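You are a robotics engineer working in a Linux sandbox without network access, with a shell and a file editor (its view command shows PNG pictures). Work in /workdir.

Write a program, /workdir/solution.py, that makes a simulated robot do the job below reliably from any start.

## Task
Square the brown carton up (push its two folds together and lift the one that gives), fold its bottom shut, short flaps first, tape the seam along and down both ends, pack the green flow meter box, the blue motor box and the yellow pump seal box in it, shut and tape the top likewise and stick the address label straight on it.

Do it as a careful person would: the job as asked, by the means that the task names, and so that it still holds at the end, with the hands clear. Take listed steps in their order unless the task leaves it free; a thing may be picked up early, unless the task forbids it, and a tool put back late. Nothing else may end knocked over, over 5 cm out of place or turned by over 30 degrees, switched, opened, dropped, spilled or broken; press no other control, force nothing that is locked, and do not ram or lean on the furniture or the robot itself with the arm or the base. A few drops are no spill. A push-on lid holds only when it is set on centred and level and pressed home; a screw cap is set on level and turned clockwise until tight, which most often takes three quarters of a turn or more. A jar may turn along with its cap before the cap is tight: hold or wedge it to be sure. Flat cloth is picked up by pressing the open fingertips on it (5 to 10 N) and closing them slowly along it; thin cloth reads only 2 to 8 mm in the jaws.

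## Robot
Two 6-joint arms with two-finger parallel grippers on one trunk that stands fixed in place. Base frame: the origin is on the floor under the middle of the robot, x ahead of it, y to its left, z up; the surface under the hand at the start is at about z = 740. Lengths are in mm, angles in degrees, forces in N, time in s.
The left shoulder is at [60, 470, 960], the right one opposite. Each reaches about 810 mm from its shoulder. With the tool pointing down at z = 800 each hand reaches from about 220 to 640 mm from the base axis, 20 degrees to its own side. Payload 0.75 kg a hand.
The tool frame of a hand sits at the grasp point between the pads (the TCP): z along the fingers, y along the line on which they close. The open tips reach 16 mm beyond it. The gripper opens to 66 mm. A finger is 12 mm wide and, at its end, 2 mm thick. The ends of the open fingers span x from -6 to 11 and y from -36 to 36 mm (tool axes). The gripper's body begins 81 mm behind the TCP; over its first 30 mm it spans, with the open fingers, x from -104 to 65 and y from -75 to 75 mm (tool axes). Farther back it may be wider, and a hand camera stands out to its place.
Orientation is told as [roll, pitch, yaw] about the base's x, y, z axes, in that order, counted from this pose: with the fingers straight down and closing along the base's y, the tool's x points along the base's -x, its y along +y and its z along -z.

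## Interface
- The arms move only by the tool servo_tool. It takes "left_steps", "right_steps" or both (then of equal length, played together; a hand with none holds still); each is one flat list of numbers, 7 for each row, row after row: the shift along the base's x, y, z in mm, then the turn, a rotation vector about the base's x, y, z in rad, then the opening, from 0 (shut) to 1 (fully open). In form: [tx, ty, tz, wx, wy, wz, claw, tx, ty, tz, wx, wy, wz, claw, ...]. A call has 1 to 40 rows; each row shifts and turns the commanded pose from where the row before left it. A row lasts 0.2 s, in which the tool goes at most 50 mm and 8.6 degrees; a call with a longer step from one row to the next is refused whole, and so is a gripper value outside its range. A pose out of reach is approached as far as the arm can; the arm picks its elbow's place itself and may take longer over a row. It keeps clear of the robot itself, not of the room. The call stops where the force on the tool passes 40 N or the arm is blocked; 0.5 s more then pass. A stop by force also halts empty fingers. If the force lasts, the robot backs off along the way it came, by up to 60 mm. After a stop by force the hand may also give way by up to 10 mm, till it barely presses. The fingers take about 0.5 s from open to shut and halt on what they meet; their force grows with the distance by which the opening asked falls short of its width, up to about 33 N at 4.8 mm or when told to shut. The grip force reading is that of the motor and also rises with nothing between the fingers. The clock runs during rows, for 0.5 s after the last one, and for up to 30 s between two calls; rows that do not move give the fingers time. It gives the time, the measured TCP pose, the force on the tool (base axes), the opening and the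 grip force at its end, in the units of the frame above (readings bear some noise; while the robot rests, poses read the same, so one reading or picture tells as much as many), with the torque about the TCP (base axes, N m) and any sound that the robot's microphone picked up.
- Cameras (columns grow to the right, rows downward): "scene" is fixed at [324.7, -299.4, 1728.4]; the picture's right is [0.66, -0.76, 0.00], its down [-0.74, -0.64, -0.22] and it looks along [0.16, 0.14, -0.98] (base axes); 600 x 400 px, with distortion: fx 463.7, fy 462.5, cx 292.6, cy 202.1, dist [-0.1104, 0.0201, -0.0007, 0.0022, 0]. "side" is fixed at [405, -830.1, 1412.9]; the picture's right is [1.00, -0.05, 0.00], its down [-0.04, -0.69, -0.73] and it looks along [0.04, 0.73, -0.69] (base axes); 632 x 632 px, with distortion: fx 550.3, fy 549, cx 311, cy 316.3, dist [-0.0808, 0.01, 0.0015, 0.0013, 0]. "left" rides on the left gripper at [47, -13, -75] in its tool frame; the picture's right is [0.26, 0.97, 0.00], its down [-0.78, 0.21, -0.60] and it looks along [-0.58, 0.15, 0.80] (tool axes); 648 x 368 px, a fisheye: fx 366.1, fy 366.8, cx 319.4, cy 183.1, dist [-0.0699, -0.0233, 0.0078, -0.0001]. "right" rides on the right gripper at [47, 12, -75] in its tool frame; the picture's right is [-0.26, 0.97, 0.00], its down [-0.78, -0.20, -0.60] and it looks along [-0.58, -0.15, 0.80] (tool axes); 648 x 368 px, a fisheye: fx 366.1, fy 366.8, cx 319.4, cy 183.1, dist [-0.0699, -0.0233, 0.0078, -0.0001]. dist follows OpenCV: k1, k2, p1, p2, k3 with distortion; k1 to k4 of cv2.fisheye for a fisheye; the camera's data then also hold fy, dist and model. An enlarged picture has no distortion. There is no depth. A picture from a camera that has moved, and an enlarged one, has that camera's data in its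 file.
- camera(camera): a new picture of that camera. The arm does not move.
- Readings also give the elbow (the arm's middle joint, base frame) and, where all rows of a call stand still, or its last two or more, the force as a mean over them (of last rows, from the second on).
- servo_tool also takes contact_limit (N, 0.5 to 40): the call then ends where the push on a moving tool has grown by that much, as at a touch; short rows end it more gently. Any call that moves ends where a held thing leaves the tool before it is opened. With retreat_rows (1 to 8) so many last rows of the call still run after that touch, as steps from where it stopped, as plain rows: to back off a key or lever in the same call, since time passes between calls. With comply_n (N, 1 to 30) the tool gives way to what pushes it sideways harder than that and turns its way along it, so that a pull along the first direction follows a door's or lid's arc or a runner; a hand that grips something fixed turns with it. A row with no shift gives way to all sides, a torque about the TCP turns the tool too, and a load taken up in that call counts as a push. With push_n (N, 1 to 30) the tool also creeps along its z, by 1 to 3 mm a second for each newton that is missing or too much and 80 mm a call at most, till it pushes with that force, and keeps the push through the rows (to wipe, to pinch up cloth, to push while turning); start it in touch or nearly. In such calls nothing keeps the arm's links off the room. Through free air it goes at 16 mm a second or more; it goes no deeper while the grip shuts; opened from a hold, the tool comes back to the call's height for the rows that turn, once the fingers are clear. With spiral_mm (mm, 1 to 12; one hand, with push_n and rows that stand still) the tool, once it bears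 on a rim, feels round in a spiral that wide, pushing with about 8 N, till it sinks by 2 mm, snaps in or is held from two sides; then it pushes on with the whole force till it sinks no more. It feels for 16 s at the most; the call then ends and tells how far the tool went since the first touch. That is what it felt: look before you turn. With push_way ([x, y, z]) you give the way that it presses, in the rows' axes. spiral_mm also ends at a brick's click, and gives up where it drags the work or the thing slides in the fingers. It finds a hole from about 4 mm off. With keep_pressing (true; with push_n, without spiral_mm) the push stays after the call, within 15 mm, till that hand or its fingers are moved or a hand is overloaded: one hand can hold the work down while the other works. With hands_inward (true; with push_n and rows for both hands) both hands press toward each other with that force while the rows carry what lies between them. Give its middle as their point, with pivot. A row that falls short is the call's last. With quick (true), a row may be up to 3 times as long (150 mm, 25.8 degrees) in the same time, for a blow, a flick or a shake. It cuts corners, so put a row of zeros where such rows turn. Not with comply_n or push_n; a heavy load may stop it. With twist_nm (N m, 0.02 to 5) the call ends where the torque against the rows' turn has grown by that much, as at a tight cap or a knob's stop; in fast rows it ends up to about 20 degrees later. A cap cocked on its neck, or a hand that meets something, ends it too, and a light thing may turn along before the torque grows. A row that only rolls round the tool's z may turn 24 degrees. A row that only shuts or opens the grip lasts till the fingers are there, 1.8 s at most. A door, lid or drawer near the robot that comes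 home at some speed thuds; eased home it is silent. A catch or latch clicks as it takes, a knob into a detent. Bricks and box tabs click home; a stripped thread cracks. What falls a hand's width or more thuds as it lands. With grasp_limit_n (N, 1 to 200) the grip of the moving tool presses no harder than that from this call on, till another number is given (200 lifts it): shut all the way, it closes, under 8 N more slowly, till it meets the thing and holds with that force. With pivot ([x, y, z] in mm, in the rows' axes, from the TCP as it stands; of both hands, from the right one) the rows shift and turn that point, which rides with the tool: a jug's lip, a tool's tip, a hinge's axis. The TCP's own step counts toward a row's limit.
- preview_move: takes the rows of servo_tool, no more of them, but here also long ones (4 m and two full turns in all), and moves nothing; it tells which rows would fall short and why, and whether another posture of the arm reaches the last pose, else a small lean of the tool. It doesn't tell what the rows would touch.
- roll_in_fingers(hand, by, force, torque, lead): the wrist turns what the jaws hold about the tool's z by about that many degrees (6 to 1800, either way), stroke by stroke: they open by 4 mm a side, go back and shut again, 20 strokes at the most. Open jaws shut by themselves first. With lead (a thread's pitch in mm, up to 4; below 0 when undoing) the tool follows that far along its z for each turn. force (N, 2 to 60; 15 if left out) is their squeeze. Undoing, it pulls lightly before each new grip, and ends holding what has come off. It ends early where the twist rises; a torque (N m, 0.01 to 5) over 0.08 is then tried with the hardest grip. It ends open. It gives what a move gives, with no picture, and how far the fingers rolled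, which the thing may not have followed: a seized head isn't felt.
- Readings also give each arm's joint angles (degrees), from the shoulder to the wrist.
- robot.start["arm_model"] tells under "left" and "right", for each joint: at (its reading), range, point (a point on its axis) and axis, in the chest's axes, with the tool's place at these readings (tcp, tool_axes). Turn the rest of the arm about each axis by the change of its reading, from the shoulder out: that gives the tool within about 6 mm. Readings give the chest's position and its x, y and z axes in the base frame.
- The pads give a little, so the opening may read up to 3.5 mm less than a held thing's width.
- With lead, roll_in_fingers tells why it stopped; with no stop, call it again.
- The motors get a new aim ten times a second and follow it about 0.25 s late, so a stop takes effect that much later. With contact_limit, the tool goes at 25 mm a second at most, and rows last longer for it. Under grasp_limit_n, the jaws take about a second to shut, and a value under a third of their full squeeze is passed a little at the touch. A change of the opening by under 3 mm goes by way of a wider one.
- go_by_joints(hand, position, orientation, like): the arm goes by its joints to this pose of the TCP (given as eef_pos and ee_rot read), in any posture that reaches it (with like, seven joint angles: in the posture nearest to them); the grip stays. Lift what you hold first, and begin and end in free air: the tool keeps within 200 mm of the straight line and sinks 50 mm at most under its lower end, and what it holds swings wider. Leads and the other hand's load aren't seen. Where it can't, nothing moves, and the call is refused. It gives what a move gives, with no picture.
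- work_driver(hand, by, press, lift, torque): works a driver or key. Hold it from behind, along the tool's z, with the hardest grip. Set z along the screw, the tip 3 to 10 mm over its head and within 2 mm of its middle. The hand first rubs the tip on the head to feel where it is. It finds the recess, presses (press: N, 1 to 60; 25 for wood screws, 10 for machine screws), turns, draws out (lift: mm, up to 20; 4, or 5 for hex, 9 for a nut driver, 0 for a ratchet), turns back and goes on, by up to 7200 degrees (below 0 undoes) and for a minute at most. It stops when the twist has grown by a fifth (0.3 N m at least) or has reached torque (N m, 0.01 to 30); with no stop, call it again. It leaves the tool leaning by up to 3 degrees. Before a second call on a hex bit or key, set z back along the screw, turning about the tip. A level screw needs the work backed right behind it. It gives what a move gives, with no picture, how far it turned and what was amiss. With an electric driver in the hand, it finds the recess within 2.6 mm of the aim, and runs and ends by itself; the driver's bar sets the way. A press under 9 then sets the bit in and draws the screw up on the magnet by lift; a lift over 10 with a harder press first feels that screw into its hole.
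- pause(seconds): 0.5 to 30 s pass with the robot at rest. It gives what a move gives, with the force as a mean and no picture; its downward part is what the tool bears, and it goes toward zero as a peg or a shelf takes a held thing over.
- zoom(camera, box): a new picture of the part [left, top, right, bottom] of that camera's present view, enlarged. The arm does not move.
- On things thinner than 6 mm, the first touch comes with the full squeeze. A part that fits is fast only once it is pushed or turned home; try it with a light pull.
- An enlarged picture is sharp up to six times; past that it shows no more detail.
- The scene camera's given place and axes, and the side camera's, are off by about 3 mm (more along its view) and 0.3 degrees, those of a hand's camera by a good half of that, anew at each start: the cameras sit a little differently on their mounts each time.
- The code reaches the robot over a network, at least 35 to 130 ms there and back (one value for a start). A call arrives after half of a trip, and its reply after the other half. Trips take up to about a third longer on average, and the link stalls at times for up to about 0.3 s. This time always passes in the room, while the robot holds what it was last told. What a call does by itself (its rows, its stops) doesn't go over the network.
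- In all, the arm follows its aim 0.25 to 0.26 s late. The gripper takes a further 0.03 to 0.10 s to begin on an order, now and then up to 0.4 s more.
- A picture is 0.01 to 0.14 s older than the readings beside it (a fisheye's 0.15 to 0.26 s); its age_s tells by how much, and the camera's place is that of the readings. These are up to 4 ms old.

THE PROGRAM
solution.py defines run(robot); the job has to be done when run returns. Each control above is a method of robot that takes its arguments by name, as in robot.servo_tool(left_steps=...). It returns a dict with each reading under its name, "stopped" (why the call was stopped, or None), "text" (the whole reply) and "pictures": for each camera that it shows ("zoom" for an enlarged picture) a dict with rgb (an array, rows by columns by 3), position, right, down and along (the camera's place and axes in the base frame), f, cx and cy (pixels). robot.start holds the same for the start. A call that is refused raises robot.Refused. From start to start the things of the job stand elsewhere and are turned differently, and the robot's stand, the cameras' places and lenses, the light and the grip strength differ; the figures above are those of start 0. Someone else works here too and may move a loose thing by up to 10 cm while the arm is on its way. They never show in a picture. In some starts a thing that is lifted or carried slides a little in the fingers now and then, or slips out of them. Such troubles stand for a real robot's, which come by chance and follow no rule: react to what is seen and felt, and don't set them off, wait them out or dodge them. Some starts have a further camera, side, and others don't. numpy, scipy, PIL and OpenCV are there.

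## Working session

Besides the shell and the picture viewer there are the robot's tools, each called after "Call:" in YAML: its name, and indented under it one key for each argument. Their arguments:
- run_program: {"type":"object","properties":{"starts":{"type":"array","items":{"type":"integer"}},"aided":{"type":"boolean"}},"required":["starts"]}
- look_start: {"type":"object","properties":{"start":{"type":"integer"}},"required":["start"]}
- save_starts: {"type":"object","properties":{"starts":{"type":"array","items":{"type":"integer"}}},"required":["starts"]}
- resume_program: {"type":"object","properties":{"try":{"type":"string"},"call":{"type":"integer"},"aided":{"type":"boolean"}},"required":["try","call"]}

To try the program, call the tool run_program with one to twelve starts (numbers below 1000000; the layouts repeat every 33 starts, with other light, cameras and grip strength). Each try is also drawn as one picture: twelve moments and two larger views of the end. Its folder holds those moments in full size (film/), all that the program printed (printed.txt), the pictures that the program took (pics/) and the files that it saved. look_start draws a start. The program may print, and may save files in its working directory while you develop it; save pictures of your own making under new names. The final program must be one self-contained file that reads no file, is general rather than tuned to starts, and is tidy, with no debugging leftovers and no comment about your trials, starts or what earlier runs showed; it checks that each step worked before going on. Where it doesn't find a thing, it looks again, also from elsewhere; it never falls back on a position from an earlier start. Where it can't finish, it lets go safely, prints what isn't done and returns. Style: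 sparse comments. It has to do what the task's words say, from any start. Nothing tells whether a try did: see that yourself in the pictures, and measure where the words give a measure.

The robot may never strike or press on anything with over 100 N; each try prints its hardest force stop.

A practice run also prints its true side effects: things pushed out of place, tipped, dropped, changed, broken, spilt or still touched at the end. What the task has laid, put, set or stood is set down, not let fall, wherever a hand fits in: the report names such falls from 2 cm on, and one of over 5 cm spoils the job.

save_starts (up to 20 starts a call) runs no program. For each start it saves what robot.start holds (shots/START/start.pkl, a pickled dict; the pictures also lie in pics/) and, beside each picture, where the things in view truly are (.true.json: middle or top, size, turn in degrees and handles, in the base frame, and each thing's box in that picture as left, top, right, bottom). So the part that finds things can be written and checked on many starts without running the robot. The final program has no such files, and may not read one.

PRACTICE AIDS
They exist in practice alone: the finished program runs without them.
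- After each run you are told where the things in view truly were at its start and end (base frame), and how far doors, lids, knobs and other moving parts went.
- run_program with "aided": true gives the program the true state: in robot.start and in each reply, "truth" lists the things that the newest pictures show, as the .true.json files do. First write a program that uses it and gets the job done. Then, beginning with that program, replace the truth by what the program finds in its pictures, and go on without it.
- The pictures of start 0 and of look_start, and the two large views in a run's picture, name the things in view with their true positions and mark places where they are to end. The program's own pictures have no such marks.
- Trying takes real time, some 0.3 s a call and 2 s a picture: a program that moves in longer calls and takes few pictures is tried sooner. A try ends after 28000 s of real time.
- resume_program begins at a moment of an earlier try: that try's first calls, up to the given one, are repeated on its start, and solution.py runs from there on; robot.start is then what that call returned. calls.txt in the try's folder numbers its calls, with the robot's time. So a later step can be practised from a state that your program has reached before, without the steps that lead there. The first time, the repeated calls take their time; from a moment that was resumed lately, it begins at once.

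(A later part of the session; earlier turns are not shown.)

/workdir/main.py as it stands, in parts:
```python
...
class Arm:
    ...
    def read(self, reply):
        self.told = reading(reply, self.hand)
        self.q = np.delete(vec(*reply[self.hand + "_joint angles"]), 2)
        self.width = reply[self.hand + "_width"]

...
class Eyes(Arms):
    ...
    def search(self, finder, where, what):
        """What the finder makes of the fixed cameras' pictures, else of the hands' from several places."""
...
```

```bash
cd /workdir; for r in runs/083_* runs/082_* runs/080_*; do echo "== $r $(grep -c 'pop:.*F 0 0 -4 | R.*F 0 0 -4' $r/log.txt)"; done | paste - - - - ; sed -n 120,150p runs/083_start127/log.txt | cut -c1-200; cat dev.py
```

```text
== runs/083_start102 1	== runs/083_start104 1	== runs/083_start109 1	== runs/083_start110 1
== runs/083_start113 1	== runs/083_start117 1	== runs/083_start118 1	== runs/083_start120 1
== runs/083_start123 2	== runs/083_start127 5	== runs/083_start129 1	== runs/083_start130 1
== runs/082_start16 1	== runs/082_start21 0	== runs/082_start22 2	== runs/082_start24 1
== runs/082_start25 1	== runs/082_start26 1	== runs/082_start27 2	== runs/082_start29 1
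== runs/082_start3 1	== runs/082_start31 2	== runs/082_start32 1	== runs/082_start7 1
== runs/080_start0 2	== runs/080_start13 1	== runs/080_start17 1	== runs/080_start2 1
== runs/080_start20 1	== runs/080_start23 1	== runs/080_start28 1	== runs/080_start30 1
== runs/080_start4 2	== runs/080_start6 1	== runs/080_start8 1	== runs/080_start9 2
  lying 420 -157 -89 3 | c 411 -239 746 y-90 t0
#214 310s approach_lying:1273 L 394 -28 789 e -4 -0 -2 r0 w0 f11 | R 398 -444 792 e 2 -2 -4 r1 w0 f5 | c 411 -239 746 y-90 t0 lw=2 
#217 311s pop:1381 L 394 -31 766 e 2 0 0 r0 w0 f11 | R 398 -441 767 e -0 0 4 r0 w0 f5 | c 411 -239 746 y-90 t0 lw=2 
#218 312s pop:1381 R 398 -441 767 e 1 1 -0 r0 w0 f4 | c 411 -239 746 y-90 t0 lw=2 
#219 313s pop:1382 L 394 -31 754 e -0 5 -4 r1 w0 f6 F 0 0 -4 | R 398 -441 757 e -2 -0 1 r0 w0 f17 F 0 0 -4 | c 411 -239 746 y-90 t0 lw=2 
#220 314s pop:1386 R 398 -440 763 e -2 2 0 r1 w0 f7 | c 411 -239 746 y-90 t0 lw=2 
#221 315s pop:1389 L 394 -31 754 e 0 1 -1 r1 w0 f4 F 0 0 -1 | c 411 -239 746 y-90 t0 lw=2 
#222 316s pop:1396 L 394 -44 754 e -6 -3 2 r0 w0 f8 F 0 -5 -5 | c 411 -243 746 y-89 t0 lw=2 
#223 318s pop:1397 L 394 -44 754 e -46 -41 16 r4 w0 f4 F 0 -21 -4 | R 398 -438 769 e -12 48 4 r6 w0 f9 F -0 21 -1 | c 412 -222 746 y-93 t0 lw=2 
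#224 321s pop:1399 L 394 -44 754 e -42 -45 22 r4 w0 f8 F 0 -21 -1 | R 398 -417 837 e -11 46 1 r5 w0 f6 F -0 21 -4 | c 412 -222 746 y-93 t0 lw=2 
#225 324s pop:1401 L 394 -44 754 e -15 -10 4 r1 w0 f9 F 0 -2 -5 | R 398 -428 811 e 1 4 -2 r0 w0 f5 F -0 2 -0 | c 412 -220 746 y-93 t0 lw=2 
#226 326s pop:1402 L 394 -44 754 e -14 -9 4 r1 w0 f11 F 0 0 -4 | R 398 -457 797 e 2 0 -0 r1 w0 f6 | c 412 -220 746 y-93 t0 lw=2 
#227 327s pop:1403 R 398 -455 869 e 0 0 0 r1 w0 f6 | c 412 -220 746 y-93 t0 lw=2 
  lying 425 -137 -93 3 | c 412 -220 746 y-93 t0 lw=2
#230 329s square_up:1442 L 407 1 814 e 3 2 1 r1 w0 f13 | c 414 -208 746 y-95 t0 lw=2 
#231 334s square_up:1443 L 318 590 1044 e -5 -2 1 r1 w0 f6 | R 318 -590 1044 e -0 -1 1 r0 w0 f5 | c 414 -208 746 y-95 t0 
TROUBLE Trouble('the carton does not open and stay square') square_up:1448
  lying 430 -125 -95 3 | c 414 -208 746 y-95 t0
  lying 430 -125 -95 3 | c 414 -208 746 y-95 t0
#240 342s approach_lying:1273 L 432 -45 805 e -0 -1 -1 r0 w0 f16 | R 410 -330 806 e -2 3 -4 r1 w0 f4 | c 414 -208 746 y-95 t0 lw=2 
#243 343s slide:996 L 432 -45 780 e 1 2 -1 r1 w0 f3 | R 410 -330 781 e 0 -0 1 r1 w0 f5 | c 414 -208 746 y-95 t0 lw=2 
#244 345s slide:997 L 432 -45 765 e 1 1 2 r0 w0 f10 F 0 0 -7 | R 410 -330 766 e -1 -2 1 r0 w0 f14 F 0 0 -7 | c 414 -208 747 y-95 t1 lw=2 
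#245 346s slide:1000 L 416 -70 765 e -8 -2 -2 r1 w0 f18 F -2 -2 -7 | R 418 -356 766 e 4 -4 4 r1 w0 f8 F 1 -3 -7 | c 409 -234 746 y-88 t0 lw=2 
#246 347s slide:1001 L 416 -70 765 e -5 -0 -2 r1 w0 f7 F 0 0 -6 | R 418 -356 766 e 3 -4 3 r1 w0 f3 F 0 0 -6 | c 410 -233 746 y-89 t0 lw=2 
#247 348s slide:1002 L 416 -70 815 e 5 2 0 r0 w0 f6 | R 418 -356 816 e -0 3 0 r0 w0 f7 | c 411 -231 746 y-90 t0 lw=2 
#248 354s line_up:1372 L 318 590 1044 e -5 -6 2 r0 w0 f8 | R 318 -590 1044 e -3 -5 1 r1 w0 f6 | c 411 -231 746 y-90 t0 
  lying 420 -148 -89 2 | c 411 -231 746 y-90 t0
#253 361s approach_lying:1273 L 394 -20 789 e 0 2 1 r0 w0 f9 | R 398 -436 792 e 1 2 -2 r1 w0 f5 | c 411 -231 746 y-90 t0 lw=2 
#256 363s pop:1381 L 394 -23 766 e 2 2 2 r0 w0 f11 | R 398 -433 767 e 0 -0 -1 r0 w0 f5 | c 411 -231 746 y-90 t0 lw=2 
#257 363s pop:1381 L 394 -23 766 e -0 -1 0 r0 w0 f13 | c 411 -231 746 y-90 t0 lw=2 
#258 364s pop:1382 L 394 -23 754 e -2 2 -4 r1 w0 f10 F 0 0 -4 | R 398 -433 757 e -1 -1 1 r0 w0 f11 F 0 0 -4 | c 411 -231 746 y-90 t0 lw=2 
import sys,os,glob,pickle,time,traceback
sys.path.insert(0,'/workdir')
os.environ.setdefault('OMP_NUM_THREADS','1')
import numpy as np, cv2
import main
from main import *
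np.set_printoptions(precision=1,suppress=True,linewidth=200)
def I(v): return ' '.join('%.0f'%x for x in np.ravel(v))
def log(*a):
    with open('log.txt','a') as f: print(*a,file=f)
class Proxy:
    def __init__(s,r): s.r=r; s.n=0; s.last=r.start; s.truth={}; s.fresh={}; s.t=r.start['t']; s.hook=None
    def __getattr__(s,k):
        if k in('Refused','start'): return getattr(s.r,k)
        def f(**kw):
            s.n+=1; o=getattr(s.r,k)(**kw)
            if 'left_width' in o: s.last=o; s.t=o['t']
            s.fresh={t['name'].replace('brown carton ','').replace('brown carton','C'):t for t in o.get('truth',[])}; s.truth.update(s.fresh)
            return o
        return f
def key(L): return np.array([L['t'],*L['left_eef_pos'],*L['right_eef_pos']])
def slim(v):
    w=copy.copy(v); w.maps={}; w.hue=w.strength=w.light=w.redness=None; w.clear=v.clear.astype(np.uint8); return w
def fat(w):
    v=View(w.name,w.data,w.grey); v.__dict__.update({k:x for k,x in w.__dict__.items() if x is not None and k!='maps'}); v.clear=w.clear.astype(np.float32); return v
def true_gun(T,w):
    g=T['red tape gun']; d=unit(np.array(g['centre'])-g['handles'][0]); z=unit(w-d*(w@d)); x=turn(z,-10.4)@d
    return Pose(g['centre'],np.column_stack([x,np.cross(z,x),z]))
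class DevMixin:
    quiet=False
    def tstr(s):
        T=s.robot.fresh; o=[]
        if 'C' in T and 'back wall' in T:
            c=(np.array(T['C']['centre'])+T['back wall']['centre'])/2; o.append(f"c {I(c)} y{T['C']['yaw']:.0f} t{T['C']['tilt']}")
        elif 'C' in T: o.append(f"C {I(T['C']['centre'])} y{T['C']['yaw']:.0f}")
        for k in sorted(T):
            if 'now' in T[k] and (('flap' in k and abs(T[k]['now'])>2) or k=='left wall'): o.append(''.join(w[0] for w in k.split()[:2])+'=%.0f'%T[k]['now'])
        if 'red tape gun' in T and s.right in s.held and s.held[s.right][0]=='gun' and 'C' in T and 'back wall' in T and T['red tape gun']['tilt']>60:
            B=level(*c,wrap(T['C']['yaw']+30,180)-30); E=s.right.pose@s.held[s.right][1].pose; G=true_gun(T,E.w)
            f=lambda G,B:I([*(B.local(G(*ROLLER))-(0,0,TOP)),np.degrees(np.arctan2(G.u@B.u,-G.u[2])),np.degrees(np.arcsin(G.w[2]))])
            o=[x for x in o if not x.endswith('=90') and x[:2]!='lw']+['G',f(G,B),'est',f(E,s.carton)]
        for k in T:
            if 'label' in k and 'feeder' not in k and s.left in s.held and s.held[s.left][0]=='label': o=[x for x in o if not x.endswith('=90') and x[:2]!='lw']+['LB',I(T[k]['centre']),'y%.0f t%.0f'%(T[k]['yaw'],T[k]['tilt'])]
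        return ' '.join(o)
    def play(s,tracks,**o):
        goal={a:a.fk(t[-1][0]) for a,t in tracks.items()}
        if s.robot.t-getattr(s,'t0',0)>330: raise SystemError('stage too long')
        try: ok=super().play(tracks,**o)
        finally:
            st=sys._getframe(1)
            while st.f_back and st.f_code.co_name in('move','go','glide','fly','sweep','travel','send','grip','touch','rest','play') or st.f_code.co_filename.endswith('dev.py'): st=st.f_back
            log(f"#{s.robot.n} {s.robot.t:.0f}s {st.f_code.co_name}:{st.f_lineno}",*[f"{a.hand[0].upper()} {I(goal[a].p)} e {I(a.pose.p-goal[a].p)} r{norm(between(goal[a].R,a.pose.R)):.0f} w{a.width:.0f} f{norm(vec(*s.robot.last[a.hand+'_force'])):.0f}"+(f" F {I(tracks[a][-1][2])}" if norm(tracks[a][-1][2]) else '')+' |' for a in tracks],s.tstr(),'STOP '+s.robot.last['stopped'][:150] if s.robot.last['stopped'] else '',*re.findall('heard.*',s.robot.last['text']))
        return ok
    def view(s,name):
        v=super().view(name); os.makedirs('views',exist_ok=True)
        v.est=dict(carton=s.carton,flaps=getattr(s,'flaps',None),right=s.right.pose,left=s.left.pose,held={a.hand:h for a,h in s.held.items()})
        pickle.dump((slim(v),s.robot.fresh),open(f'views/{s.robot.n:03d}_{name}.pkl','wb')); return v
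    def fit_carton(s,views):
        t=time.process_time(); f,p=super().fit_carton(views); log('  fit',sys._getframe(1).f_code.co_name,'%.2f %.0f'%(f.share,f.length),I(f.x),'%.1fs'%(time.process_time()-t),'|',s.tstr()); return f,p
    def see_lying(s,*a):
        super().see_lying(*a); log('  lying',I([*s.base.p[:2],s.base.yaw,s.angle]),'|',s.tstr())
    def unrolled(s):
        r=super().unrolled(); log('  rips',r); return r
    def see_gun(s):
        r=super().see_gun(); log('  see_gun',r,'%.0f'%(GUN_GRASP.p[0]-s.held[s.right][1].pose.inverse().p[0]),s.tstr()); return r
    def roll(s,*a,**k):
        if getattr(s,'inject','')==('top' if s.upright else 'bottom'):
            s.inject=''; s.grip(s.right,27); s.wait(.5); s.grip(s.right,0); log('INJECTED')
        return super().roll(*a,**k)
    def label_in_hand(s,h):
        r=super().label_in_hand(h); log('  label in hand',r and I([*r.p,r.yaw])); return r
    def stuck_label(s):
        r=super().stuck_label(); log('  stuck label',r and I([*s.carton.local(r.p),r.yaw-s.carton.yaw])); return r
    def uncovered(s,*a):
        r=super().uncovered(*a); r and log('  uncovered',a[0]); return r
    def taped(s,*a,**k):
        r=super().taped(*a,**k); log('  taped',r); return r
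    def lay_strip(s):
        r=super().lay_strip(); log('  stuck',r); return r
    def mark(s,name):
        s.wait(.5); r=s.robot; s.robot=None
        pickle.dump((s.__dict__,r.n,name),open('/workdir/st/'+'_'.join('%.1f'%x for x in key(r.last))+'.pk2','wb')); s.robot=r
        s.t0=r.t; log('MARK',name,r.n,'t %.0f'%r.t)
    @classmethod
    def begin(cls,robot):
        r=Proxy(robot)
        if robot.start['t']==0:
            s=cls(r)
            for l in open('/workdir/inject.txt'):
                k,what=l.split()
                if norm(vec(*pickle.load(open(f'/workdir/shots/{k}/start.pkl','rb'))['left_eef_pos'])-robot.start['left_eef_pos'])<1: s.inject=what
            return s,None
        f=min(glob.glob('/workdir/st/*.pk2'),key=lambda f:np.abs(np.array([float(x) for x in os.path.basename(f)[:-4].split('_')])-key(robot.start)).sum())
        s=cls.__new__(cls); s.__dict__,r.n,name=pickle.load(open(f,'rb')); s.robot=r; s.__dict__.setdefault('gun_home',None); s.__dict__.setdefault('last_carried',None); s.__dict__.setdefault('strips',[]); s.__dict__.setdefault('leeway',dict.fromkeys(BOXES,-2)); s.__dict__.setdefault('pushed',{'long','short'}); s.t0=r.t; s.carton and s.stand(s.carton,s.flaps); log('RESUME',name,f,key(robot.start)); return s,name
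def views_of(run,lo=0,hi=999):
    V=[]; T={}
    for f in sorted(glob.glob(f'/workdir/runs/{run}/views/*.pkl')):
        if lo<=int(os.path.basename(f)[:3])<=hi:
            w,t=pickle.load(open(f,'rb')); v=fat(w); v.n=int(os.path.basename(f)[:3]); v.truth=t; V.append(v); T.update(t)
    return V,T
def draw(v,M=(),box=None,rad=200,size=400,mask=True):
    im=v.data['rgb'][:,:,::-1].copy(); k=1; o=np.zeros(2)
    if mask: im[v.clear<.5]=(im[v.clear<.5]*.6+(70,0,0)).astype(np.uint8)
    if box is not None:
        c=v.project(np.array([box],float))[0]; r=rad*v.data['f']/norm(np.array(box)-v.pose.p); k=size/(2*r); o=c-r
        im=cv2.warpAffine(im,np.array([[k,0,-k*o[0]],[0,k,-k*o[1]]]),(size,size),flags=cv2.INTER_CUBIC)
    for Q,_ in M:
        for poly in v.project(rims(Q)).reshape(len(Q),-1,2): cv2.polylines(im,[((poly-o)*k*8).astype(np.int32)],True,(255,0,255),1,cv2.LINE_AA,3)
    return im
from lib import sheet
```

```bash
cd /workdir; for r in runs/083_* ; do echo "== $r"; grep ' pop:' $r/log.txt | cut -c1-190 | awk 'NR<=11' | grep -E 'pop:(1382|1386|1396|1397|1399)'; done
```

```text
== runs/083_start102
#108 149s pop:1382 L 412 -37 754 e -1 3 -0 r0 w0 f21 F 0 0 -4 | R 362 -445 757 e -2 1 0 r0 w0 f14 F 0 0 -4 | c 412 -243 746 y-97 t0 lw=2 
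#109 150s pop:1386 R 362 -443 762 e -1 2 1 r0 w0 f7 | c 412 -243 746 y-97 t0 lw=2 
#111 152s pop:1396 L 410 -50 754 e -5 -3 2 r0 w0 f8 F -1 -5 -5 | c 412 -250 746 y-96 t0 lw=2 
#112 154s pop:1397 L 410 -50 754 e -1 -2 2 r1 w0 f25 F -2 -15 -4 | R 362 -441 768 e 0 3 4 r2 w0 f19 F 2 15 -1 | c 412 -249 752 y-97 t0 lw=6 
#113 156s pop:1399 L 410 -50 754 e -0 -3 5 r1 w0 f18 F -2 -15 -2 | R 365 -420 836 e 4 5 8 r2 w0 f15 F 2 15 -3 | c 416 -238 789 y-96 t1 lw=34 
== runs/083_start104
#111 143s pop:1382 L 395 -81 754 e -2 2 -2 r1 w0 f14 F 0 0 -4 | R 397 -491 757 e -2 1 2 r0 w0 f17 F 0 0 -4 | c 420 -286 746 y-90 t0 lw=2 
#112 143s pop:1386 R 397 -490 763 e 1 -0 1 r1 w0 f6 | c 420 -286 746 y-90 t0 lw=2 
#113 144s pop:1386 R 397 -490 763 e 0 -1 1 r0 w0 f6 | c 420 -286 746 y-90 t0 lw=2 
#114 145s pop:1386 R 397 -490 763 e -1 1 0 r0 w0 f4 | c 420 -286 746 y-90 t0 lw=2 
#116 147s pop:1396 L 395 -94 754 e -2 -3 0 r1 w0 f22 F 0 -5 -5 | c 420 -295 746 y-89 t0 lw=2 
#117 149s pop:1397 L 395 -94 754 e 0 -2 0 r1 w0 f21 F 0 -15 -4 | R 397 -488 769 e -1 1 4 r1 w0 f22 F -0 15 -1 | c 422 -294 752 y-89 t0 lw=6 
#118 151s pop:1399 L 395 -94 754 e 2 -4 1 r1 w0 f12 F 0 -15 -2 | R 397 -467 837 e 1 2 5 r2 w0 f20 F -0 15 -3 | c 424 -284 787 y-89 t0 lw=33 
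== runs/083_start109
#128 176s pop:1382 L 425 -18 754 e 1 2 0 r1 w0 f9 F 0 0 -4 | R 348 -421 757 e -1 -0 1 r0 w0 f19 F 0 0 -4 | c 408 -222 746 y-101 t0 lw=2 
#129 176s pop:1386 R 348 -420 763 e 3 -1 2 r1 w0 f6 | c 408 -222 746 y-101 t0 lw=2 
#130 177s pop:1386 R 348 -420 763 e -4 2 -1 r1 w0 f4 | c 408 -222 746 y-101 t0 lw=2 
#131 178s pop:1386 R 348 -420 763 e 2 -0 1 r1 w0 f4 | c 408 -222 746 y-101 t0 lw=2 
#132 179s pop:1386 R 348 -420 763 e -1 0 -2 r1 w0 f3 | c 408 -222 746 y-101 t0 lw=2 
#133 179s pop:1386 R 348 -420 763 e -1 -0 2 r0 w0 f8 | c 408 -222 746 y-101 t0 lw=2 
#135 182s pop:1396 L 422 -34 754 e -4 -1 0 r0 w0 f9 F -1 -5 -5 | c 406 -231 746 y-99 t0 lw=2 
#136 183s pop:1397 L 422 -34 754 e -1 1 0 r1 w0 f21 F -3 -15 -4 | R 348 -420 768 e 3 3 2 r2 w0 f19 F 3 15 -1 | c 408 -228 751 y-99 t0 lw=5 
#137 186s pop:1399 L 422 -34 754 e -0 -1 2 r1 w0 f22 F -3 -14 -2 | R 352 -400 836 e 5 5 6 r2 w0 f16 F 3 14 -3 | c 411 -218 787 y-99 t0 lw=33 
== runs/083_start110
#107 141s pop:1382 L 397 -22 754 e -1 4 -2 r1 w0 f8 F 0 0 -4 | R 396 -432 757 e -1 -1 2 r0 w0 f18 F 0 0 -4 | c 416 -224 746 y-90 t0 lw=2 
#108 142s pop:1386 R 396 -431 764 e -1 1 -0 r0 w0 f6 | c 416 -224 746 y-90 t0 lw=2 
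#110 144s pop:1396 L 397 -36 754 e -4 -2 -0 r1 w0 f9 F -0 -5 -5 | c 416 -232 746 y-89 t0 lw=2 
#111 146s pop:1397 L 397 -36 754 e -1 -1 0 r1 w0 f15 F -0 -15 -4 | R 396 -430 769 e 3 1 4 r2 w0 f22 F 0 15 -1 | c 418 -232 752 y-89 t0 lw=6 
#112 148s pop:1399 L 397 -36 754 e -2 -2 1 r1 w0 f18 F -0 -15 -2 | R 396 -409 837 e 6 6 10 r2 w0 f15 F 0 15 -3 | c 418 -218 789 y-89 t0 lw=34 
== runs/083_start113
#123 161s pop:1382 L 392 -68 754 e -0 3 -1 r0 w0 f19 F 0 0 -4 | R 396 -478 757 e -2 -0 0 r0 w0 f11 F 0 0 -4 | c 418 -276 746 y-90 t0 lw=2 
#124 162s pop:1386 R 395 -477 762 e -1 0 1 r0 w0 f8 | c 418 -276 746 y-90 t0 lw=2 
#126 164s pop:1396 L 392 -82 754 e -4 -1 1 r0 w0 f14 F 0 -5 -5 | c 418 -280 746 y-89 t0 lw=2 
#127 166s pop:1397 L 392 -82 754 e -2 -1 2 r1 w0 f18 F 0 -15 -4 | R 395 -475 768 e -0 6 4 r1 w0 f19 F -0 15 -1 | c 420 -280 752 y-89 t0 lw=6 
#128 168s pop:1399 L 392 -82 754 e -2 -3 3 r1 w0 f14 F 0 -15 -2 | R 395 -455 836 e 1 8 7 r2 w0 f16 F -0 15 -3 | c 420 -269 788 y-89 t1 lw=34 
== runs/083_start117
#141 205s pop:1382 L 413 -55 754 e -2 2 -2 r1 w0 f21 F 0 0 -4 | R 351 -461 757 e -3 1 0 r0 w0 f10 F 0 0 -4 | c 407 -256 746 y-98 t0 lw=2 
#142 206s pop:1386 R 351 -460 762 e -2 2 2 r0 w0 f7 | c 407 -256 746 y-98 t0 lw=2 
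#143 206s pop:1386 R 351 -460 762 e 4 -1 0 r1 w0 f7 | c 407 -256 746 y-98 t0 lw=2 
#145 208s pop:1396 L 410 -70 754 e -11 -5 -2 r1 w0 f8 F -1 -5 -5 | c 406 -268 746 y-97 t0 lw=2 
#146 210s pop:1397 L 410 -70 754 e -6 -2 -2 r1 w0 f21 F -2 -15 -4 | R 351 -459 768 e -2 3 3 r2 w0 f20 F 2 15 -1 | c 404 -264 752 y-98 t0 lw=6 
#147 213s pop:1399 L 410 -70 754 e -6 -4 0 r1 w0 f18 F -2 -14 -2 | R 354 -439 836 e 2 5 7 r2 w0 f18 F 2 14 -3 | c 408 -254 788 y-97 t0 lw=33 
== runs/083_start118
#236 344s pop:1382 L 375 -45 754 e -3 2 0 r1 w0 f11 F 0 0 -4 | R 444 -450 757 e -0 -0 -1 r0 w0 f8 F 0 0 -4 | c 428 -248 746 y-81 t0 lw=2 
#237 345s pop:1386 R 443 -448 761 e 2 -1 2 r0 w0 f7 | c 428 -248 746 y-81 t0 lw=2 
#238 346s pop:1386 R 443 -448 761 e -1 0 0 r0 w0 f8 | c 428 -248 746 y-81 t0 lw=2 
#240 349s pop:1396 L 378 -59 754 e -0 3 0 r0 w0 f13 F 1 -5 -5 | c 429 -250 746 y-81 t0 lw=2 
#241 350s pop:1397 L 378 -59 754 e 1 2 1 r1 w0 f21 F 2 -15 -4 | R 443 -447 766 e -3 6 2 r1 w0 f20 F -2 15 -1 | c 430 -250 751 y-81 t0 lw=5 
#242 353s pop:1399 L 378 -59 754 e 0 0 2 r1 w0 f17 F 2 -14 -2 | R 440 -426 834 e -2 7 5 r2 w0 f17 F -2 14 -3 | c 428 -240 786 y-81 t0 lw=32 
== runs/083_start120
#150 199s pop:1382 L 344 -31 754 e -1 2 -1 r0 w0 f17 F 0 0 -4 | R 415 -435 757 e -3 -1 -2 r0 w0 f8 F 0 0 -4 | c 409 -228 746 y-79 t0 lw=2 
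#151 200s pop:1386 R 415 -433 760 e -1 0 -0 r1 w0 f9 | c 409 -228 746 y-79 t0 lw=2 
#153 202s pop:1396 L 347 -45 754 e 1 1 1 r1 w0 f15 F 1 -5 -5 | c 410 -232 746 y-79 t0 lw=2 
#154 204s pop:1397 L 347 -45 754 e 2 0 2 r1 w0 f16 F 3 -15 -4 | R 415 -433 766 e -0 5 5 r1 w0 f23 F -3 15 -1 | c 411 -232 752 y-79 t0 lw=6 
#155 206s pop:1399 L 347 -45 754 e 2 -1 2 r1 w0 f19 F 3 -14 -2 | R 411 -412 834 e 1 7 7 r2 w0 f18 F -3 14 -3 | c 408 -222 788 y-79 t0 lw=33 
== runs/083_start123
#93 128s pop:1382 L 394 -82 754 e 0 2 -1 r0 w0 f11 F 0 0 -4 | R 396 -492 757 e -1 1 2 r0 w0 f18 F 0 0 -4 | c 426 -289 746 y-90 t0 lw=2 
#94 129s pop:1386 R 396 -491 763 e 2 0 0 r0 w0 f7 | c 426 -289 746 y-90 t0 lw=2 
#96 131s pop:1396 L 394 -97 754 e -7 -6 7 r1 w0 f7 F 0 -5 -5 | c 425 -290 746 y-89 t0 lw=2 
#97 133s pop:1397 L 394 -97 754 e -34 -31 17 r3 w0 f5 F 0 -15 -4 | R 396 -491 769 e -6 36 2 r5 w0 f9 F -0 15 -1 | c 426 -270 746 y-92 t0 lw=2 
#98 135s pop:1399 L 394 -97 754 e -32 -34 22 r4 w0 f9 F 0 -15 -2 | R 396 -470 837 e -8 34 2 r4 w0 f6 F -0 15 -3 | c 426 -270 746 y-92 t0 lw=2 
== runs/083_start127
#114 158s pop:1382 L 394 -27 754 e -2 6 -4 r1 w0 f9 F 0 0 -4 | R 397 -437 757 e -1 -1 1 r0 w0 f17 F 0 0 -4 | c 410 -236 746 y-90 t0 lw=2 
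#115 159s pop:1386 R 397 -436 763 e -0 -1 0 r0 w0 f7 | c 410 -236 746 y-90 t0 lw=2 
#117 161s pop:1396 L 394 -43 754 e -8 -0 -4 r1 w0 f8 F 0 -5 -5 | c 410 -244 746 y-89 t0 lw=2 
#118 163s pop:1397 L 394 -43 754 e -33 -24 3 r3 w0 f7 F 0 -15 -4 | R 397 -437 769 e -6 34 6 r4 w0 f10 F -0 15 -1 | c 406 -262 746 y-83 t0 lw=2 
#119 166s pop:1399 L 394 -43 754 e -30 -29 9 r3 w0 f5 F 0 -15 -2 | R 396 -416 837 e -8 34 5 r4 w0 f7 F -0 15 -3 | c 406 -262 746 y-83 t0 lw=2 
== runs/083_start129
#109 138s pop:1382 L 386 -26 754 e -0 2 -0 r0 w0 f13 F 0 0 -4 | R 396 -437 757 e 0 0 3 r0 w0 f21 F 0 0 -4 | c 416 -236 746 y-89 t0 lw=2 
#110 139s pop:1386 R 396 -435 765 e -1 2 1 r1 w0 f6 | c 416 -236 746 y-89 t0 lw=2 
#112 142s pop:1396 L 386 -40 754 e -2 2 -0 r1 w0 f11 F 0 -5 -5 | c 416 -237 746 y-89 t0 lw=2 
#113 143s pop:1397 L 386 -40 754 e -2 2 0 r1 w0 f16 F 0 -15 -4 | R 396 -434 771 e 1 5 2 r1 w0 f20 F -0 15 -1 | c 416 -236 750 y-88 t0 lw=4 
#114 145s pop:1399 L 386 -40 754 e -2 -0 2 r1 w0 f16 F 0 -15 -2 | R 395 -413 839 e 4 8 6 r2 w0 f15 F -0 15 -3 | c 416 -226 788 y-88 t0 lw=33 
== runs/083_start130
#105 129s pop:1382 L 398 32 754 e -1 1 0 r1 w0 f23 F 0 0 -4 | R 397 -378 757 e -2 -0 1 r0 w0 f13 F 0 0 -4 | c 422 -176 746 y-90 t0 lw=2 
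#106 130s pop:1386 R 397 -377 762 e 0 -0 3 r0 w0 f6 | c 422 -176 746 y-90 t0 lw=2 
#107 130s pop:1386 R 397 -377 762 e -0 1 -0 r0 w0 f7 | c 422 -176 746 y-90 t0 lw=2 
#109 133s pop:1396 L 398 18 754 e 0 -0 0 r0 w0 f14 F -0 -5 -5 | c 422 -183 746 y-90 t0 lw=2 
#110 134s pop:1397 L 398 18 754 e 0 -0 1 r1 w0 f22 F -0 -15 -4 | R 397 -375 768 e -1 1 1 r2 w0 f21 F 0 15 -1 | c 422 -182 750 y-90 t0 lw=5 
#111 137s pop:1399 L 398 18 754 e 1 -3 3 r1 w0 f25 F -0 -15 -2 | R 397 -354 836 e 4 3 8 r2 w0 f17 F 0 15 -3 | c 424 -172 788 y-89 t0 lw=34 
```

```bash
cd /workdir; cat > t60.py <<'E'
import glob,re,sys
import numpy as np
def P(l,h):
    m=re.search(h+r' (-?\d+) (-?\d+) (-?\d+) e (-?\d+) (-?\d+) (-?\d+)',l)
    return m and np.array([int(x) for x in m.groups()])
def C(l):
    m=re.search(r'c (-?\d+) (-?\d+) (-?\d+) y(-?\d+)',l); return np.array([int(x) for x in m.groups()]) if m else np.zeros(4,int)
for run in sys.argv[1:]:
  for f in sorted(glob.glob(f'runs/{run}_*/log.txt')):
    L=open(f).read().split('\n')
    for i,l in enumerate(L):
        if ' pop:' in l and re.search(r'F 0 0 -4 \| R.*F 0 0 -4',l):
            j=i+1
            while P(L[j],'L') is None: j+=1
            try:
                lt,rt=P(l,'L'),P(l,'R'); ra=P(L[j-1],'R'); l1=P(L[j],'L'); l2=P(L[j+1],'L'); l3,r3=P(L[j+2],'L'),P(L[j+2],'R')
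                lw=re.search(r'lw=(\d+)',L[j+3]); lw=lw and int(lw[1])
                print(f[5:-8].ljust(14),'Lxy',lt[:2],'touch',lt[5],'f1',l1[5]-lt[5],'f5',l2[3:5],l2[5]-lt[5],'cmove',C(L[j+1])[1]-C(l)[1],'| R touch',rt[5],'h',ra[2]+ra[5]-rt[2]-rt[5],'| L',l3[3:],'R',r3[3:],'cm',C(L[j+2])[1]-C(L[j+1])[1],'lw',lw,'' if lw and lw>9 else 'FAIL')
            except Exception as e: print(f,'?',e)
E
./py t60.py 077 078 079 080 081 082 083 | sed 's/  */ /g'; grep -n "^CARD\|CARD =\|CARD," src/*.py | head -3; grep -n "FLAT =\|FLAT, " src/d_things.py src/a_geometry.py | head
```

```text
077_start0 Lxy [394 -54] touch -1 f1 1 f5 [-4 -2] 1 cmove -5 | R touch 4 h 5 | L [ 0 -2 1] R [-1 7 4] cm -1 lw 34 
077_start1 Lxy [419 -51] touch 0 f1 0 f5 [-7 -2] 0 cmove -6 | R touch 2 h 5 | L [-2 -1 0] R [-1 3 3] cm 1 lw 34 
077_start2 Lxy [415 -39] touch 0 f1 2 f5 [-1 3] 0 cmove -8 | R touch 2 h 3 | L [-1 2 1] R [0 5 3] cm 1 lw 32 
077_start23 Lxy [394 -37] touch -3 f1 4 f5 [-8 -6] 0 cmove -9 | R touch 0 h 4 | L [-5 -5 -2] R [0 1 3] cm 2 lw 33 
077_start7 Lxy [401 37] touch 0 f1 2 f5 [-7 -3] 0 cmove -6 | R touch 2 h 5 | L [-6 -2 1] R [2 3 3] cm 1 lw 34 
079_start0 Lxy [395 -54] touch -2 f1 0 f5 [-9 -2] 0 cmove 0 | R touch 4 h 6 | L [-7 -2 -1] R [0 7 4] cm 0 lw 34 
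079_start1 Lxy [415 -54] touch 3 f1 4 f5 [-8 -4] 2 cmove -8 | R touch 2 h 4 | L [-5 -3 5] R [0 1 4] cm 2 lw 33 
079_start11 Lxy [397 -22] touch -1 f1 2 f5 [-7 -2] 1 cmove -2 | R touch 3 h 4 | L [-6 -2 0] R [0 3 3] cm 1 lw 34 
079_start14 Lxy [392 -70] touch 0 f1 4 f5 [1 0] 0 cmove -3 | R touch 0 h 6 | L [2 0 0] R [0 6 3] cm 0 lw 33 
079_start17 Lxy [398 -19] touch 0 f1 0 f5 [-3 1] 0 cmove -8 | R touch -1 h 6 | L [-1 0 0] R [0 4 3] cm 1 lw 33 
079_start2 Lxy [412 -40] touch 0 f1 2 f5 [2 4] 0 cmove -5 | R touch 1 h 4 | L [-45 -32 5] R [-4 27 6] cm -33 lw 2 FAIL
079_start2 Lxy [410 -40] touch 0 f1 7 f5 [-1 -5] 6 cmove -13 | R touch 1 h 5 | L [-61 -47 13] R [-5 34 7] cm 18 lw 2 FAIL
079_start2 Lxy [422 -33] touch 0 f1 5 f5 [-5 -2] 0 cmove -10 | R touch 1 h 7 | L [-1 -2 2] R [-2 3 1] cm 2 lw 34 
079_start23 Lxy [394 -37] touch -2 f1 2 f5 [-4 -6] 7 cmove 0 | R touch 0 h 5 | L [-32 -30 11] R [-10 33 3] cm 11 lw 2 FAIL
079_start23 Lxy [392 -38] touch -2 f1 1 f5 [-5 -1] 2 cmove -6 | R touch 0 h 3 | L [-1 0 0] R [0 6 4] cm 1 lw 34 
079_start4 Lxy [380 -28] touch 1 f1 1 f5 [-7 -1] 1 cmove -6 | R touch 2 h 5 | L [-5 0 2] R [-2 4 3] cm 0 lw 33 
080_start0 Lxy [393 -55] touch -2 f1 2 f5 [-3 -1] 0 cmove -4 | R touch 4 h 4 | L [-32 -26 5] R [-6 35 5] cm -20 lw 2 FAIL
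080_start0 Lxy [398 -57] touch -3 f1 1 f5 [-3 -2] 3 cmove -4 | R touch 4 h 4 | L [ 0 -2 0] R [2 7 6] cm 0 lw 35 
080_start13 Lxy [398 -25] touch 0 f1 3 f5 [0 1] 0 cmove -4 | R touch 2 h 5 | L [0 0 0] R [0 6 3] cm 0 lw 33 
080_start17 Lxy [389 -19] touch 0 f1 2 f5 [-7 -2] 0 cmove -8 | R touch -1 h 6 | L [-6 -2 0] R [0 3 3] cm 2 lw 33 
080_start2 Lxy [417 -40] touch 0 f1 3 f5 [0 0] 0 cmove -9 | R touch 2 h 4 | L [0 0 0] R [-1 4 4] cm 0 lw 33 
080_start20 Lxy [402 -6] touch 0 f1 3 f5 [0 1] 0 cmove -2 | R touch 1 h 5 | L [-1 0 1] R [1 6 4] cm 0 lw 33 
080_start23 Lxy [399 -36] touch -2 f1 2 f5 [-7 -2] 2 cmove -6 | R touch -1 h 5 | L [-4 -1 2] R [1 4 2] cm 1 lw 34 
080_start28 Lxy [396 -25] touch -2 f1 0 f5 [-7 -3] 1 cmove -11 | R touch 1 h 4 | L [-3 -2 0] R [-3 2 2] cm 3 lw 34 
080_start30 Lxy [386 -29] touch 2 f1 2 f5 [4 4] 0 cmove -5 | R touch 2 h 5 | L [4 3 3] R [-3 5 2] cm 0 lw 33 
080_start4 Lxy [386 -30] touch 0 f1 0 f5 [-7 -2] 0 cmove -9 | R touch 2 h 6 | L [-34 -26 7] R [-12 37 4] cm -19 lw 2 FAIL
080_start4 Lxy [397 -25] touch 0 f1 2 f5 [0 2] 0 cmove -3 | R touch 2 h 3 | L [1 1 1] R [-1 5 4] cm 0 lw 34 
080_start6 Lxy [405 -21] touch 0 f1 1 f5 [-2 2] 0 cmove -6 | R touch 1 h 4 | L [-2 1 1] R [1 3 4] cm 0 lw 34 
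080_start8 Lxy [399 -25] touch -1 f1 2 f5 [-7 -4] 3 cmove -8 | R touch 1 h 6 | L [-3 -3 2] R [-1 2 4] cm 1 lw 34 
080_start9 Lxy [389 -72] touch 1 f1 3 f5 [-5 -1] 0 cmove -3 | R touch 1 h 5 | L [-41 -30 9] R [-6 36 5] cm -16 lw 2 FAIL
080_start9 Lxy [393 -74] touch 1 f1 1 f5 [-5 -1] 0 cmove -6 | R touch 1 h 3 | L [-4 -2 1] R [1 6 5] cm 0 lw 34 
081_start1 Lxy [420 -49] touch 3 f1 2 f5 [-2 1] 0 cmove -5 | R touch 2 h 4 | L [0 0 2] R [0 4 2] cm 0 lw 32 
081_start10 Lxy [421 -18] touch 1 f1 6 f5 [-3 -3] 5 cmove -10 | R touch 1 h 5 | L [ 0 -2 6] R [3 0 2] cm 2 lw 32 
081_start10 Lxy [420 -14] touch 0 f1 2 f5 [-3 -1] 1 cmove -10 | R touch 1 h 6 | L [0 0 2] R [0 4 2] cm 2 lw 39 
081_start11 Lxy [396 -22] touch -1 f1 3 f5 [-7 -5] 2 cmove -6 | R touch 3 h 3 | L [-6 -4 1] R [-1 2 4] cm 0 lw 34 
081_start12 Lxy [395 65] touch 0 f1 4 f5 [-6 -3] 0 cmove -7 | R touch 1 h 5 | L [-7 -3 0] R [3 2 2] cm 1 lw 33 
081_start14 Lxy [391 -70] touch 0 f1 4 f5 [-3 -2] 0 cmove -4 | R touch 0 h 5 | L [-2 -2 0] R [-1 5 3] cm 0 lw 32 
081_start15 Lxy [406 -23] touch 0 f1 0 f5 [-5 -1] -1 cmove -8 | R touch 0 h 4 | L [-4 -1 -1] R [3 3 3] cm 0 lw 33 
081_start18 Lxy [414 -55] touch -2 f1 2 f5 [-7 -2] 2 cmove 0 | R touch 1 h 5 | L [-5 -1 -1] R [0 3 3] cm 0 lw 33 
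081_start19 Lxy [374 -32] touch -1 f1 4 f5 [-1 -3] 6 cmove -7 | R touch -1 h 4 | L [-21 -21 11] R [-9 41 5] cm 2 lw 2 FAIL
081_start19 Lxy [374 -30] touch -1 f1 3 f5 [-7 -4] 1 cmove -7 | R touch -1 h 2 | L [-1 -1 1] R [-1 3 5] cm 3 lw 35 
081_start3 Lxy [416 -23] touch 1 f1 3 f5 [-6 0] 0 cmove -8 | R touch 1 h 3 | L [-4 0 1] R [-2 4 2] cm 0 lw 34 
081_start5 Lxy [395 -67] touch 0 f1 1 f5 [-6 -1] 0 cmove -5 | R touch 1 h 6 | L [-5 -2 1] R [2 4 4] cm 1 lw 33 
081_start7 Lxy [425 34] touch 1 f1 0 f5 [-8 -3] 0 cmove -10 | R touch 2 h 4 | L [-6 -2 2] R [3 1 3] cm 2 lw 33 
082_start16 Lxy [422 -3] touch 0 f1 4 f5 [-3 -2] 1 cmove -10 | R touch -1 h 6 | L [-1 0 1] R [-1 2 1] cm 1 lw 33 
082_start22 Lxy [392 -71] touch 0 f1 1 f5 [-8 -1] 2 cmove -8 | R touch 1 h 5 | L [-34 -30 17] R [-5 35 5] cm -10 lw 2 FAIL
082_start22 Lxy [382 -76] touch 0 f1 2 f5 [-1 2] 0 cmove -4 | R touch 1 h 3 | L [-2 2 1] R [0 4 5] cm 0 lw 33 
082_start24 Lxy [395 -68] touch 1 f1 2 f5 [2 2] 0 cmove -1 | R touch 1 h 5 | L [3 2 2] R [0 7 4] cm 0 lw 33 
082_start25 Lxy [393 4] touch -1 f1 2 f5 [-6 -2] 0 cmove -10 | R touch 2 h 5 | L [-1 0 0] R [-1 2 3] cm 3 lw 33 
082_start26 Lxy [363 -91] touch -1 f1 1 f5 [-1 1] -1 cmove -5 | R touch 2 h 4 | L [ 0 1 -2] R [-1 7 4] cm 1 lw 33 
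082_start27 Lxy [401 -21] touch 0 f1 1 f5 [-1 2] 0 cmove -3 | R touch 1 h 3 | L [-33 -28 9] R [-7 32 4] cm -24 lw 2 FAIL
082_start27 Lxy [393 -24] touch 0 f1 2 f5 [-6 -2] 0 cmove -6 | R touch 1 h 3 | L [-4 -2 1] R [0 4 4] cm 0 lw 34 
082_start29 Lxy [415 -54] touch 0 f1 1 f5 [-4 0] 0 cmove 0 | R touch 0 h 4 | L [-3 0 0] R [1 2 5] cm 0 lw 32 
082_start3 Lxy [413 -23] touch 0 f1 2 f5 [-1 1] 1 cmove -6 | R touch 0 h 5 | L [-2 1 1] R [-3 5 3] cm 0 lw 33 
082_start31 Lxy [393 -9] touch 2 f1 1 f5 [3 2] 0 cmove -5 | R touch 1 h 5 | L [-28 -28 12] R [-8 33 5] cm -25 lw 2 FAIL
082_start31 Lxy [396 -10] touch 1 f1 2 f5 [3 1] 1 cmove -5 | R touch 1 h 4 | L [3 1 2] R [-1 4 2] cm 0 lw 33 
082_start32 Lxy [401 -20] touch -1 f1 1 f5 [-6 1] 0 cmove -6 | R touch 2 h 4 | L [-5 1 -1] R [-3 5 3] cm 2 lw 34 
082_start7 Lxy [404 36] touch 1 f1 3 f5 [-3 0] 0 cmove -5 | R touch 2 h 4 | L [-4 -1 2] R [-2 3 2] cm 1 lw 33 
083_start102 Lxy [412 -37] touch 0 f1 3 f5 [-5 -3] 2 cmove -7 | R touch 0 h 6 | L [-1 -2 2] R [0 3 4] cm 1 lw 34 
083_start104 Lxy [395 -81] touch -2 f1 6 f5 [-2 -3] 2 cmove -9 | R touch 2 h 4 | L [ 0 -2 0] R [-1 1 4] cm 1 lw 33 
083_start109 Lxy [425 -18] touch 0 f1 1 f5 [-4 -1] 0 cmove -9 | R touch 1 h 7 | L [-1 1 0] R [3 3 2] cm 3 lw 33 
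083_start110 Lxy [397 -22] touch -2 f1 3 f5 [-4 -2] 2 cmove -8 | R touch 2 h 5 | L [-1 -1 0] R [3 1 4] cm 0 lw 34 
083_start113 Lxy [392 -68] touch -1 f1 1 f5 [-4 -1] 2 cmove -4 | R touch 0 h 6 | L [-2 -1 2] R [0 6 4] cm 0 lw 34 
083_start117 Lxy [413 -55] touch -2 f1 2 f5 [-11 -5] 0 cmove -12 | R touch 0 h 5 | L [-6 -2 -2] R [-2 3 3] cm 4 lw 33 
083_start118 Lxy [375 -45] touch 0 f1 2 f5 [0 3] 0 cmove -2 | R touch -1 h 5 | L [1 2 1] R [-3 6 2] cm 0 lw 32 
083_start120 Lxy [344 -31] touch -1 f1 1 f5 [1 1] 2 cmove -4 | R touch -2 h 5 | L [2 0 2] R [0 5 5] cm 0 lw 33 
083_start123 Lxy [394 -82] touch -1 f1 7 f5 [-7 -6] 8 cmove -1 | R touch 2 h 4 | L [-34 -31 17] R [-6 36 2] cm 20 lw 2 FAIL
083_start123 Lxy [401 -78] touch -1 f1 4 f5 [-9 -3] 0 cmove -7 | R touch 1 h 4 | L [-3 -2 1] R [0 2 3] cm 2 lw 33 
083_start127 Lxy [394 -27] touch -4 f1 4 f5 [-8 0] 0 cmove -8 | R touch 1 h 5 | L [-33 -24 3] R [-6 34 6] cm -18 lw 2 FAIL
083_start127 Lxy [396 -26] touch -4 f1 2 f5 [-2 -3] 7 cmove -5 | R touch 2 h 4 | L [-38 -40 15] R [-10 42 4] cm 23 lw 2 FAIL
083_start127 Lxy [394 -22] touch -4 f1 5 f5 [-7 -1] 2 cmove -5 | R touch 1 h 6 | L [-43 -35 8] R [-11 44 7] cm -24 lw 2 FAIL
083_start127 Lxy [394 -31] touch -4 f1 3 f5 [-6 -3] 6 cmove -4 | R touch 1 h 5 | L [-46 -41 16] R [-12 48 4] cm 21 lw 2 FAIL
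083_start127 Lxy [394 -23] touch -4 f1 5 f5 [-6 -3] 2 cmove -7 | R touch 1 h 6 | L [-37 -32 7] R [-7 34 4] cm -23 lw 2 FAIL
083_start129 Lxy [386 -26] touch 0 f1 0 f5 [-2 2] 0 cmove -1 | R touch 3 h 6 | L [-2 2 0] R [1 5 2] cm 1 lw 33 
083_start130 Lxy [398 32] touch 0 f1 3 f5 [0 0] 0 cmove -7 | R touch 1 h 4 | L [0 0 1] R [-1 1 1] cm 1 lw 34 
src/d_things.py:4:LONG, SHORT, CARD, FLAP = 105.0, 80.0, 3.5, 81.5     # half the inner length and width, thickness, flap length
src/d_things.py:6:TOP, END = LONG_HINGE + CARD, LONG + CARD            # the outer faces
src/d_things.py:7:FLAT = 2.3                                           # the angle between the walls of the flat carton
```

```bash
cd /workdir; cat devsol.py; cat src/k_job.py
```

```text
import sys; sys.path.insert(0,'/workdir')
from dev import *
STOP=open('/workdir/stop.txt').read().strip()
TRIES=3
NAMES='survey square stand shut1 tape1 flip pack shut2 tape2 label'.split()
class D(DevMixin,Job):
    def attempt(s,step):
        n=[]
        def f():
            try: return step()
            except (Trouble,s.robot.Refused) as e:
                w=[f'{x.name}:{x.lineno}' for x in traceback.extract_tb(e.__traceback__)][1:5]
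                log('TROUBLE',repr(e)[:200],*w); print('%.0fs'%s.robot.t,str(e)[:90],w[1:3]); s.look(); n.append(1)
                if len(n)>=TRIES: raise SystemError('enough')
                raise
        return super().attempt(f)
def run(robot):
    s,name=D.begin(robot); S=[f for _,f in s.steps()]
    for n,f in list(zip(NAMES,S))[NAMES.index(name)+1 if name else 0:]:
        try: bad=s.attempt(f)
        except Exception as e:
            log(traceback.format_exc()); print(n,repr(e)[:200],[f.lineno for f in traceback.extract_tb(e.__traceback__)][1:6]); s.look(); return
        if bad: print('GAVE UP',n); log('GAVE UP',n); return
        s.mark(n)
        if n==STOP: s.look(); return

# ---------------------------------------------------------------- the job

class Job(Labeller):
    def __init__(self, robot):
        super().__init__(robot)
        self.held, self.carton, self.shear, self.pushed, self.strips = {}, None, 0.0, set(), []
        self.gun_home = self.last_carried = None
        self.leeway = dict.fromkeys(BOXES, -2)      # the least gap at which a hand goes for a box

    def survey(self):
        self.things["unknown"] = Block(Pose((500, 0, TABLE + 40)), (600, 2000, 80))
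        self.rest()
        flat = self.search(lambda views: find_flat(self.steepest(views)), vec(430, -200, TABLE), "the carton")
        views = self.look()
        boxes = {colour: box for colour in BOXES for box in [find_box(self.steepest(views), colour)] if box}
        middle = (level(flat[0], flat[1], TABLE, flat[2]) @ MIDDLE).p
        tours = {arm: self.outlooks(arm, middle + Y * (70 - 30 * arm.side), 7) for arm in self.both}
        for stops in zip(*tours.values()):
            self.sweep({arm: self.route(arm, q) for arm, q in zip(tours, stops)})
            self.wait(0.5)
            views += [self.view(hand) for hand in HANDS]
        self.rest()
        now = self.search(lambda some: find_flat(self.steepest(some)), middle, "the carton")
        again = self.steepest(self.look())
        shifts = [norm(box.pose.p - (find_box(again, c, box) or box).pose.p) for c, box in boxes.items()]
        if max(shifts + [norm(now[:2] - flat[:2])]) > 10:
            raise Trouble("something has moved")
        found = self.calibrate(views, flat, boxes)
        if not found:
            raise Trouble("the cameras' pictures do not agree")
        self.base, self.angle = level(*found.x[:2], TABLE, found.x[2]), FLAT
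        self.see_lying(FLAT)
        self.lay_gun(self.search(find_gun, vec(440, -580, TABLE), "the tape gun"))
        self.lay_label(self.search(find_label, vec(540, 130, FEEDER_TOP), "the label"))
        views = self.look()
        for colour in BOXES:
            self.see_box(colour, views)
        del self.things["unknown"]

    def pack_all(self):
        self.settle()
        for _ in range(3):
            if max(self.flaps[::2]) > -18:
                self.splay()
                self.settle()
        self.pack()

    def recover(self):
        """Takes the hands back from wherever they stopped, and sets down what they hold."""
        for arm, (name, _) in list(self.held.items()):
            if name == "carton" and arm.width > 0.5:
                self.go(arm, Aim(arm.pose - Z * 25, None, -Z * 2), speed=40)
            if name == "carton" or name != "label" and arm.width < 8:
                self.lose(arm, 40)
                if name == "gun":
                    self.lay_gun(level(*arm.pose.p[:2], TABLE + 29, 0))
        for arm in self.both:
            if arm.pose.p[2] < self.skyline() + 40 and np.abs(arm.joints - REST).max() > 4:
                back = arm.lean(arm.pose @ Pose(-Z * 30) + Z * 15)
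                self.fly(arm, [Aim(back), Aim(arm.lean(back + Z * 80))], speed=80)
        for arm in self.both + self.both[:1]:
            with contextlib.suppress(Trouble):
                if arm not in self.held:
                    self.rest(arm)
        for arm, (name, _) in list(self.held.items()):
            if name == "gun":
                self.put_gun()
            elif name in BOXES:
                self.put(arm, self.origin, JAW)
        self.rest()

    def give_up(self):
        if self.held.get(self.left, [""])[0] == "label":
            self.send(self.left, label_pinch(self.label, self.held[self.left][1], 10, 40))
            self.go(self.left, label_pinch(self.label, self.held[self.left][1], 10, 8), speed=40)
            self.release(self.left, 26)
        self.recover()

    def attempt(self, step):
        """Runs the step, and again after a trouble. Gives the last trouble, or None."""
        for _ in range(5):
            try:
                return step()
            except Exception as error:
                trouble = error
            for _ in range(2):
                    self.recover()
                    break
        return trouble

    def steps(self):
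        return [("finding the things", self.survey), ("squaring the carton", self.square_up),
                ("standing it up", self.stand_up), ("shutting the bottom", self.shut), ("taping the bottom", self.tape),
                ("turning the carton over", self.turn_over), ("packing", self.pack_all), ("shutting the top", self.shut),
                ("taping the top", self.tape), ("sticking the label on", self.stick_label)]


def run(robot):
    job = Job(robot)
    steps = job.steps()
    for i, (_, step) in enumerate(steps):
        trouble = job.attempt(step)
        if trouble:
                job.give_up()
            print("Stopped: %s. Not done: %s." % (trouble, ", ".join(name for name, _ in steps[i:])))
            return
```

```bash
cd /workdir; grep -v "^#" runs/083_start118/log.txt | cut -c1-170 | head -70; grep -n "TROUBLE\|STOP" runs/083_start118/log.txt | cut -c1-250
```

```text
  lying 389 -269 -79 2 | c 398 -352 746 y-79 t0
MARK survey 47 t 58
  lying 389 -269 -79 2 | c 398 -352 746 y-79 t0
  lying 389 -268 -79 2 | c 398 -352 746 y-79 t0
TROUBLE Trouble('the boxes stay in the way') square_up:1439 line_up:1367 clear_space:1175
  lying 389 -269 -79 2 | c 398 -352 746 y-79 t0
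  lying 389 -269 -79 2 | c 398 -352 746 y-79 t0
  lying 405 -171 -67 2 | c 431 -249 746 y-67 t0
  lying 421 -165 -80 2 | c 428 -248 746 y-81 t0
  lying 422 -168 -80 16 | c 430 -248 765 y-81 t0 lw=15
GAVE UP square
85:TROUBLE Trouble('the boxes stay in the way') square_up:1439 line_up:1367 clear_space:1175
```

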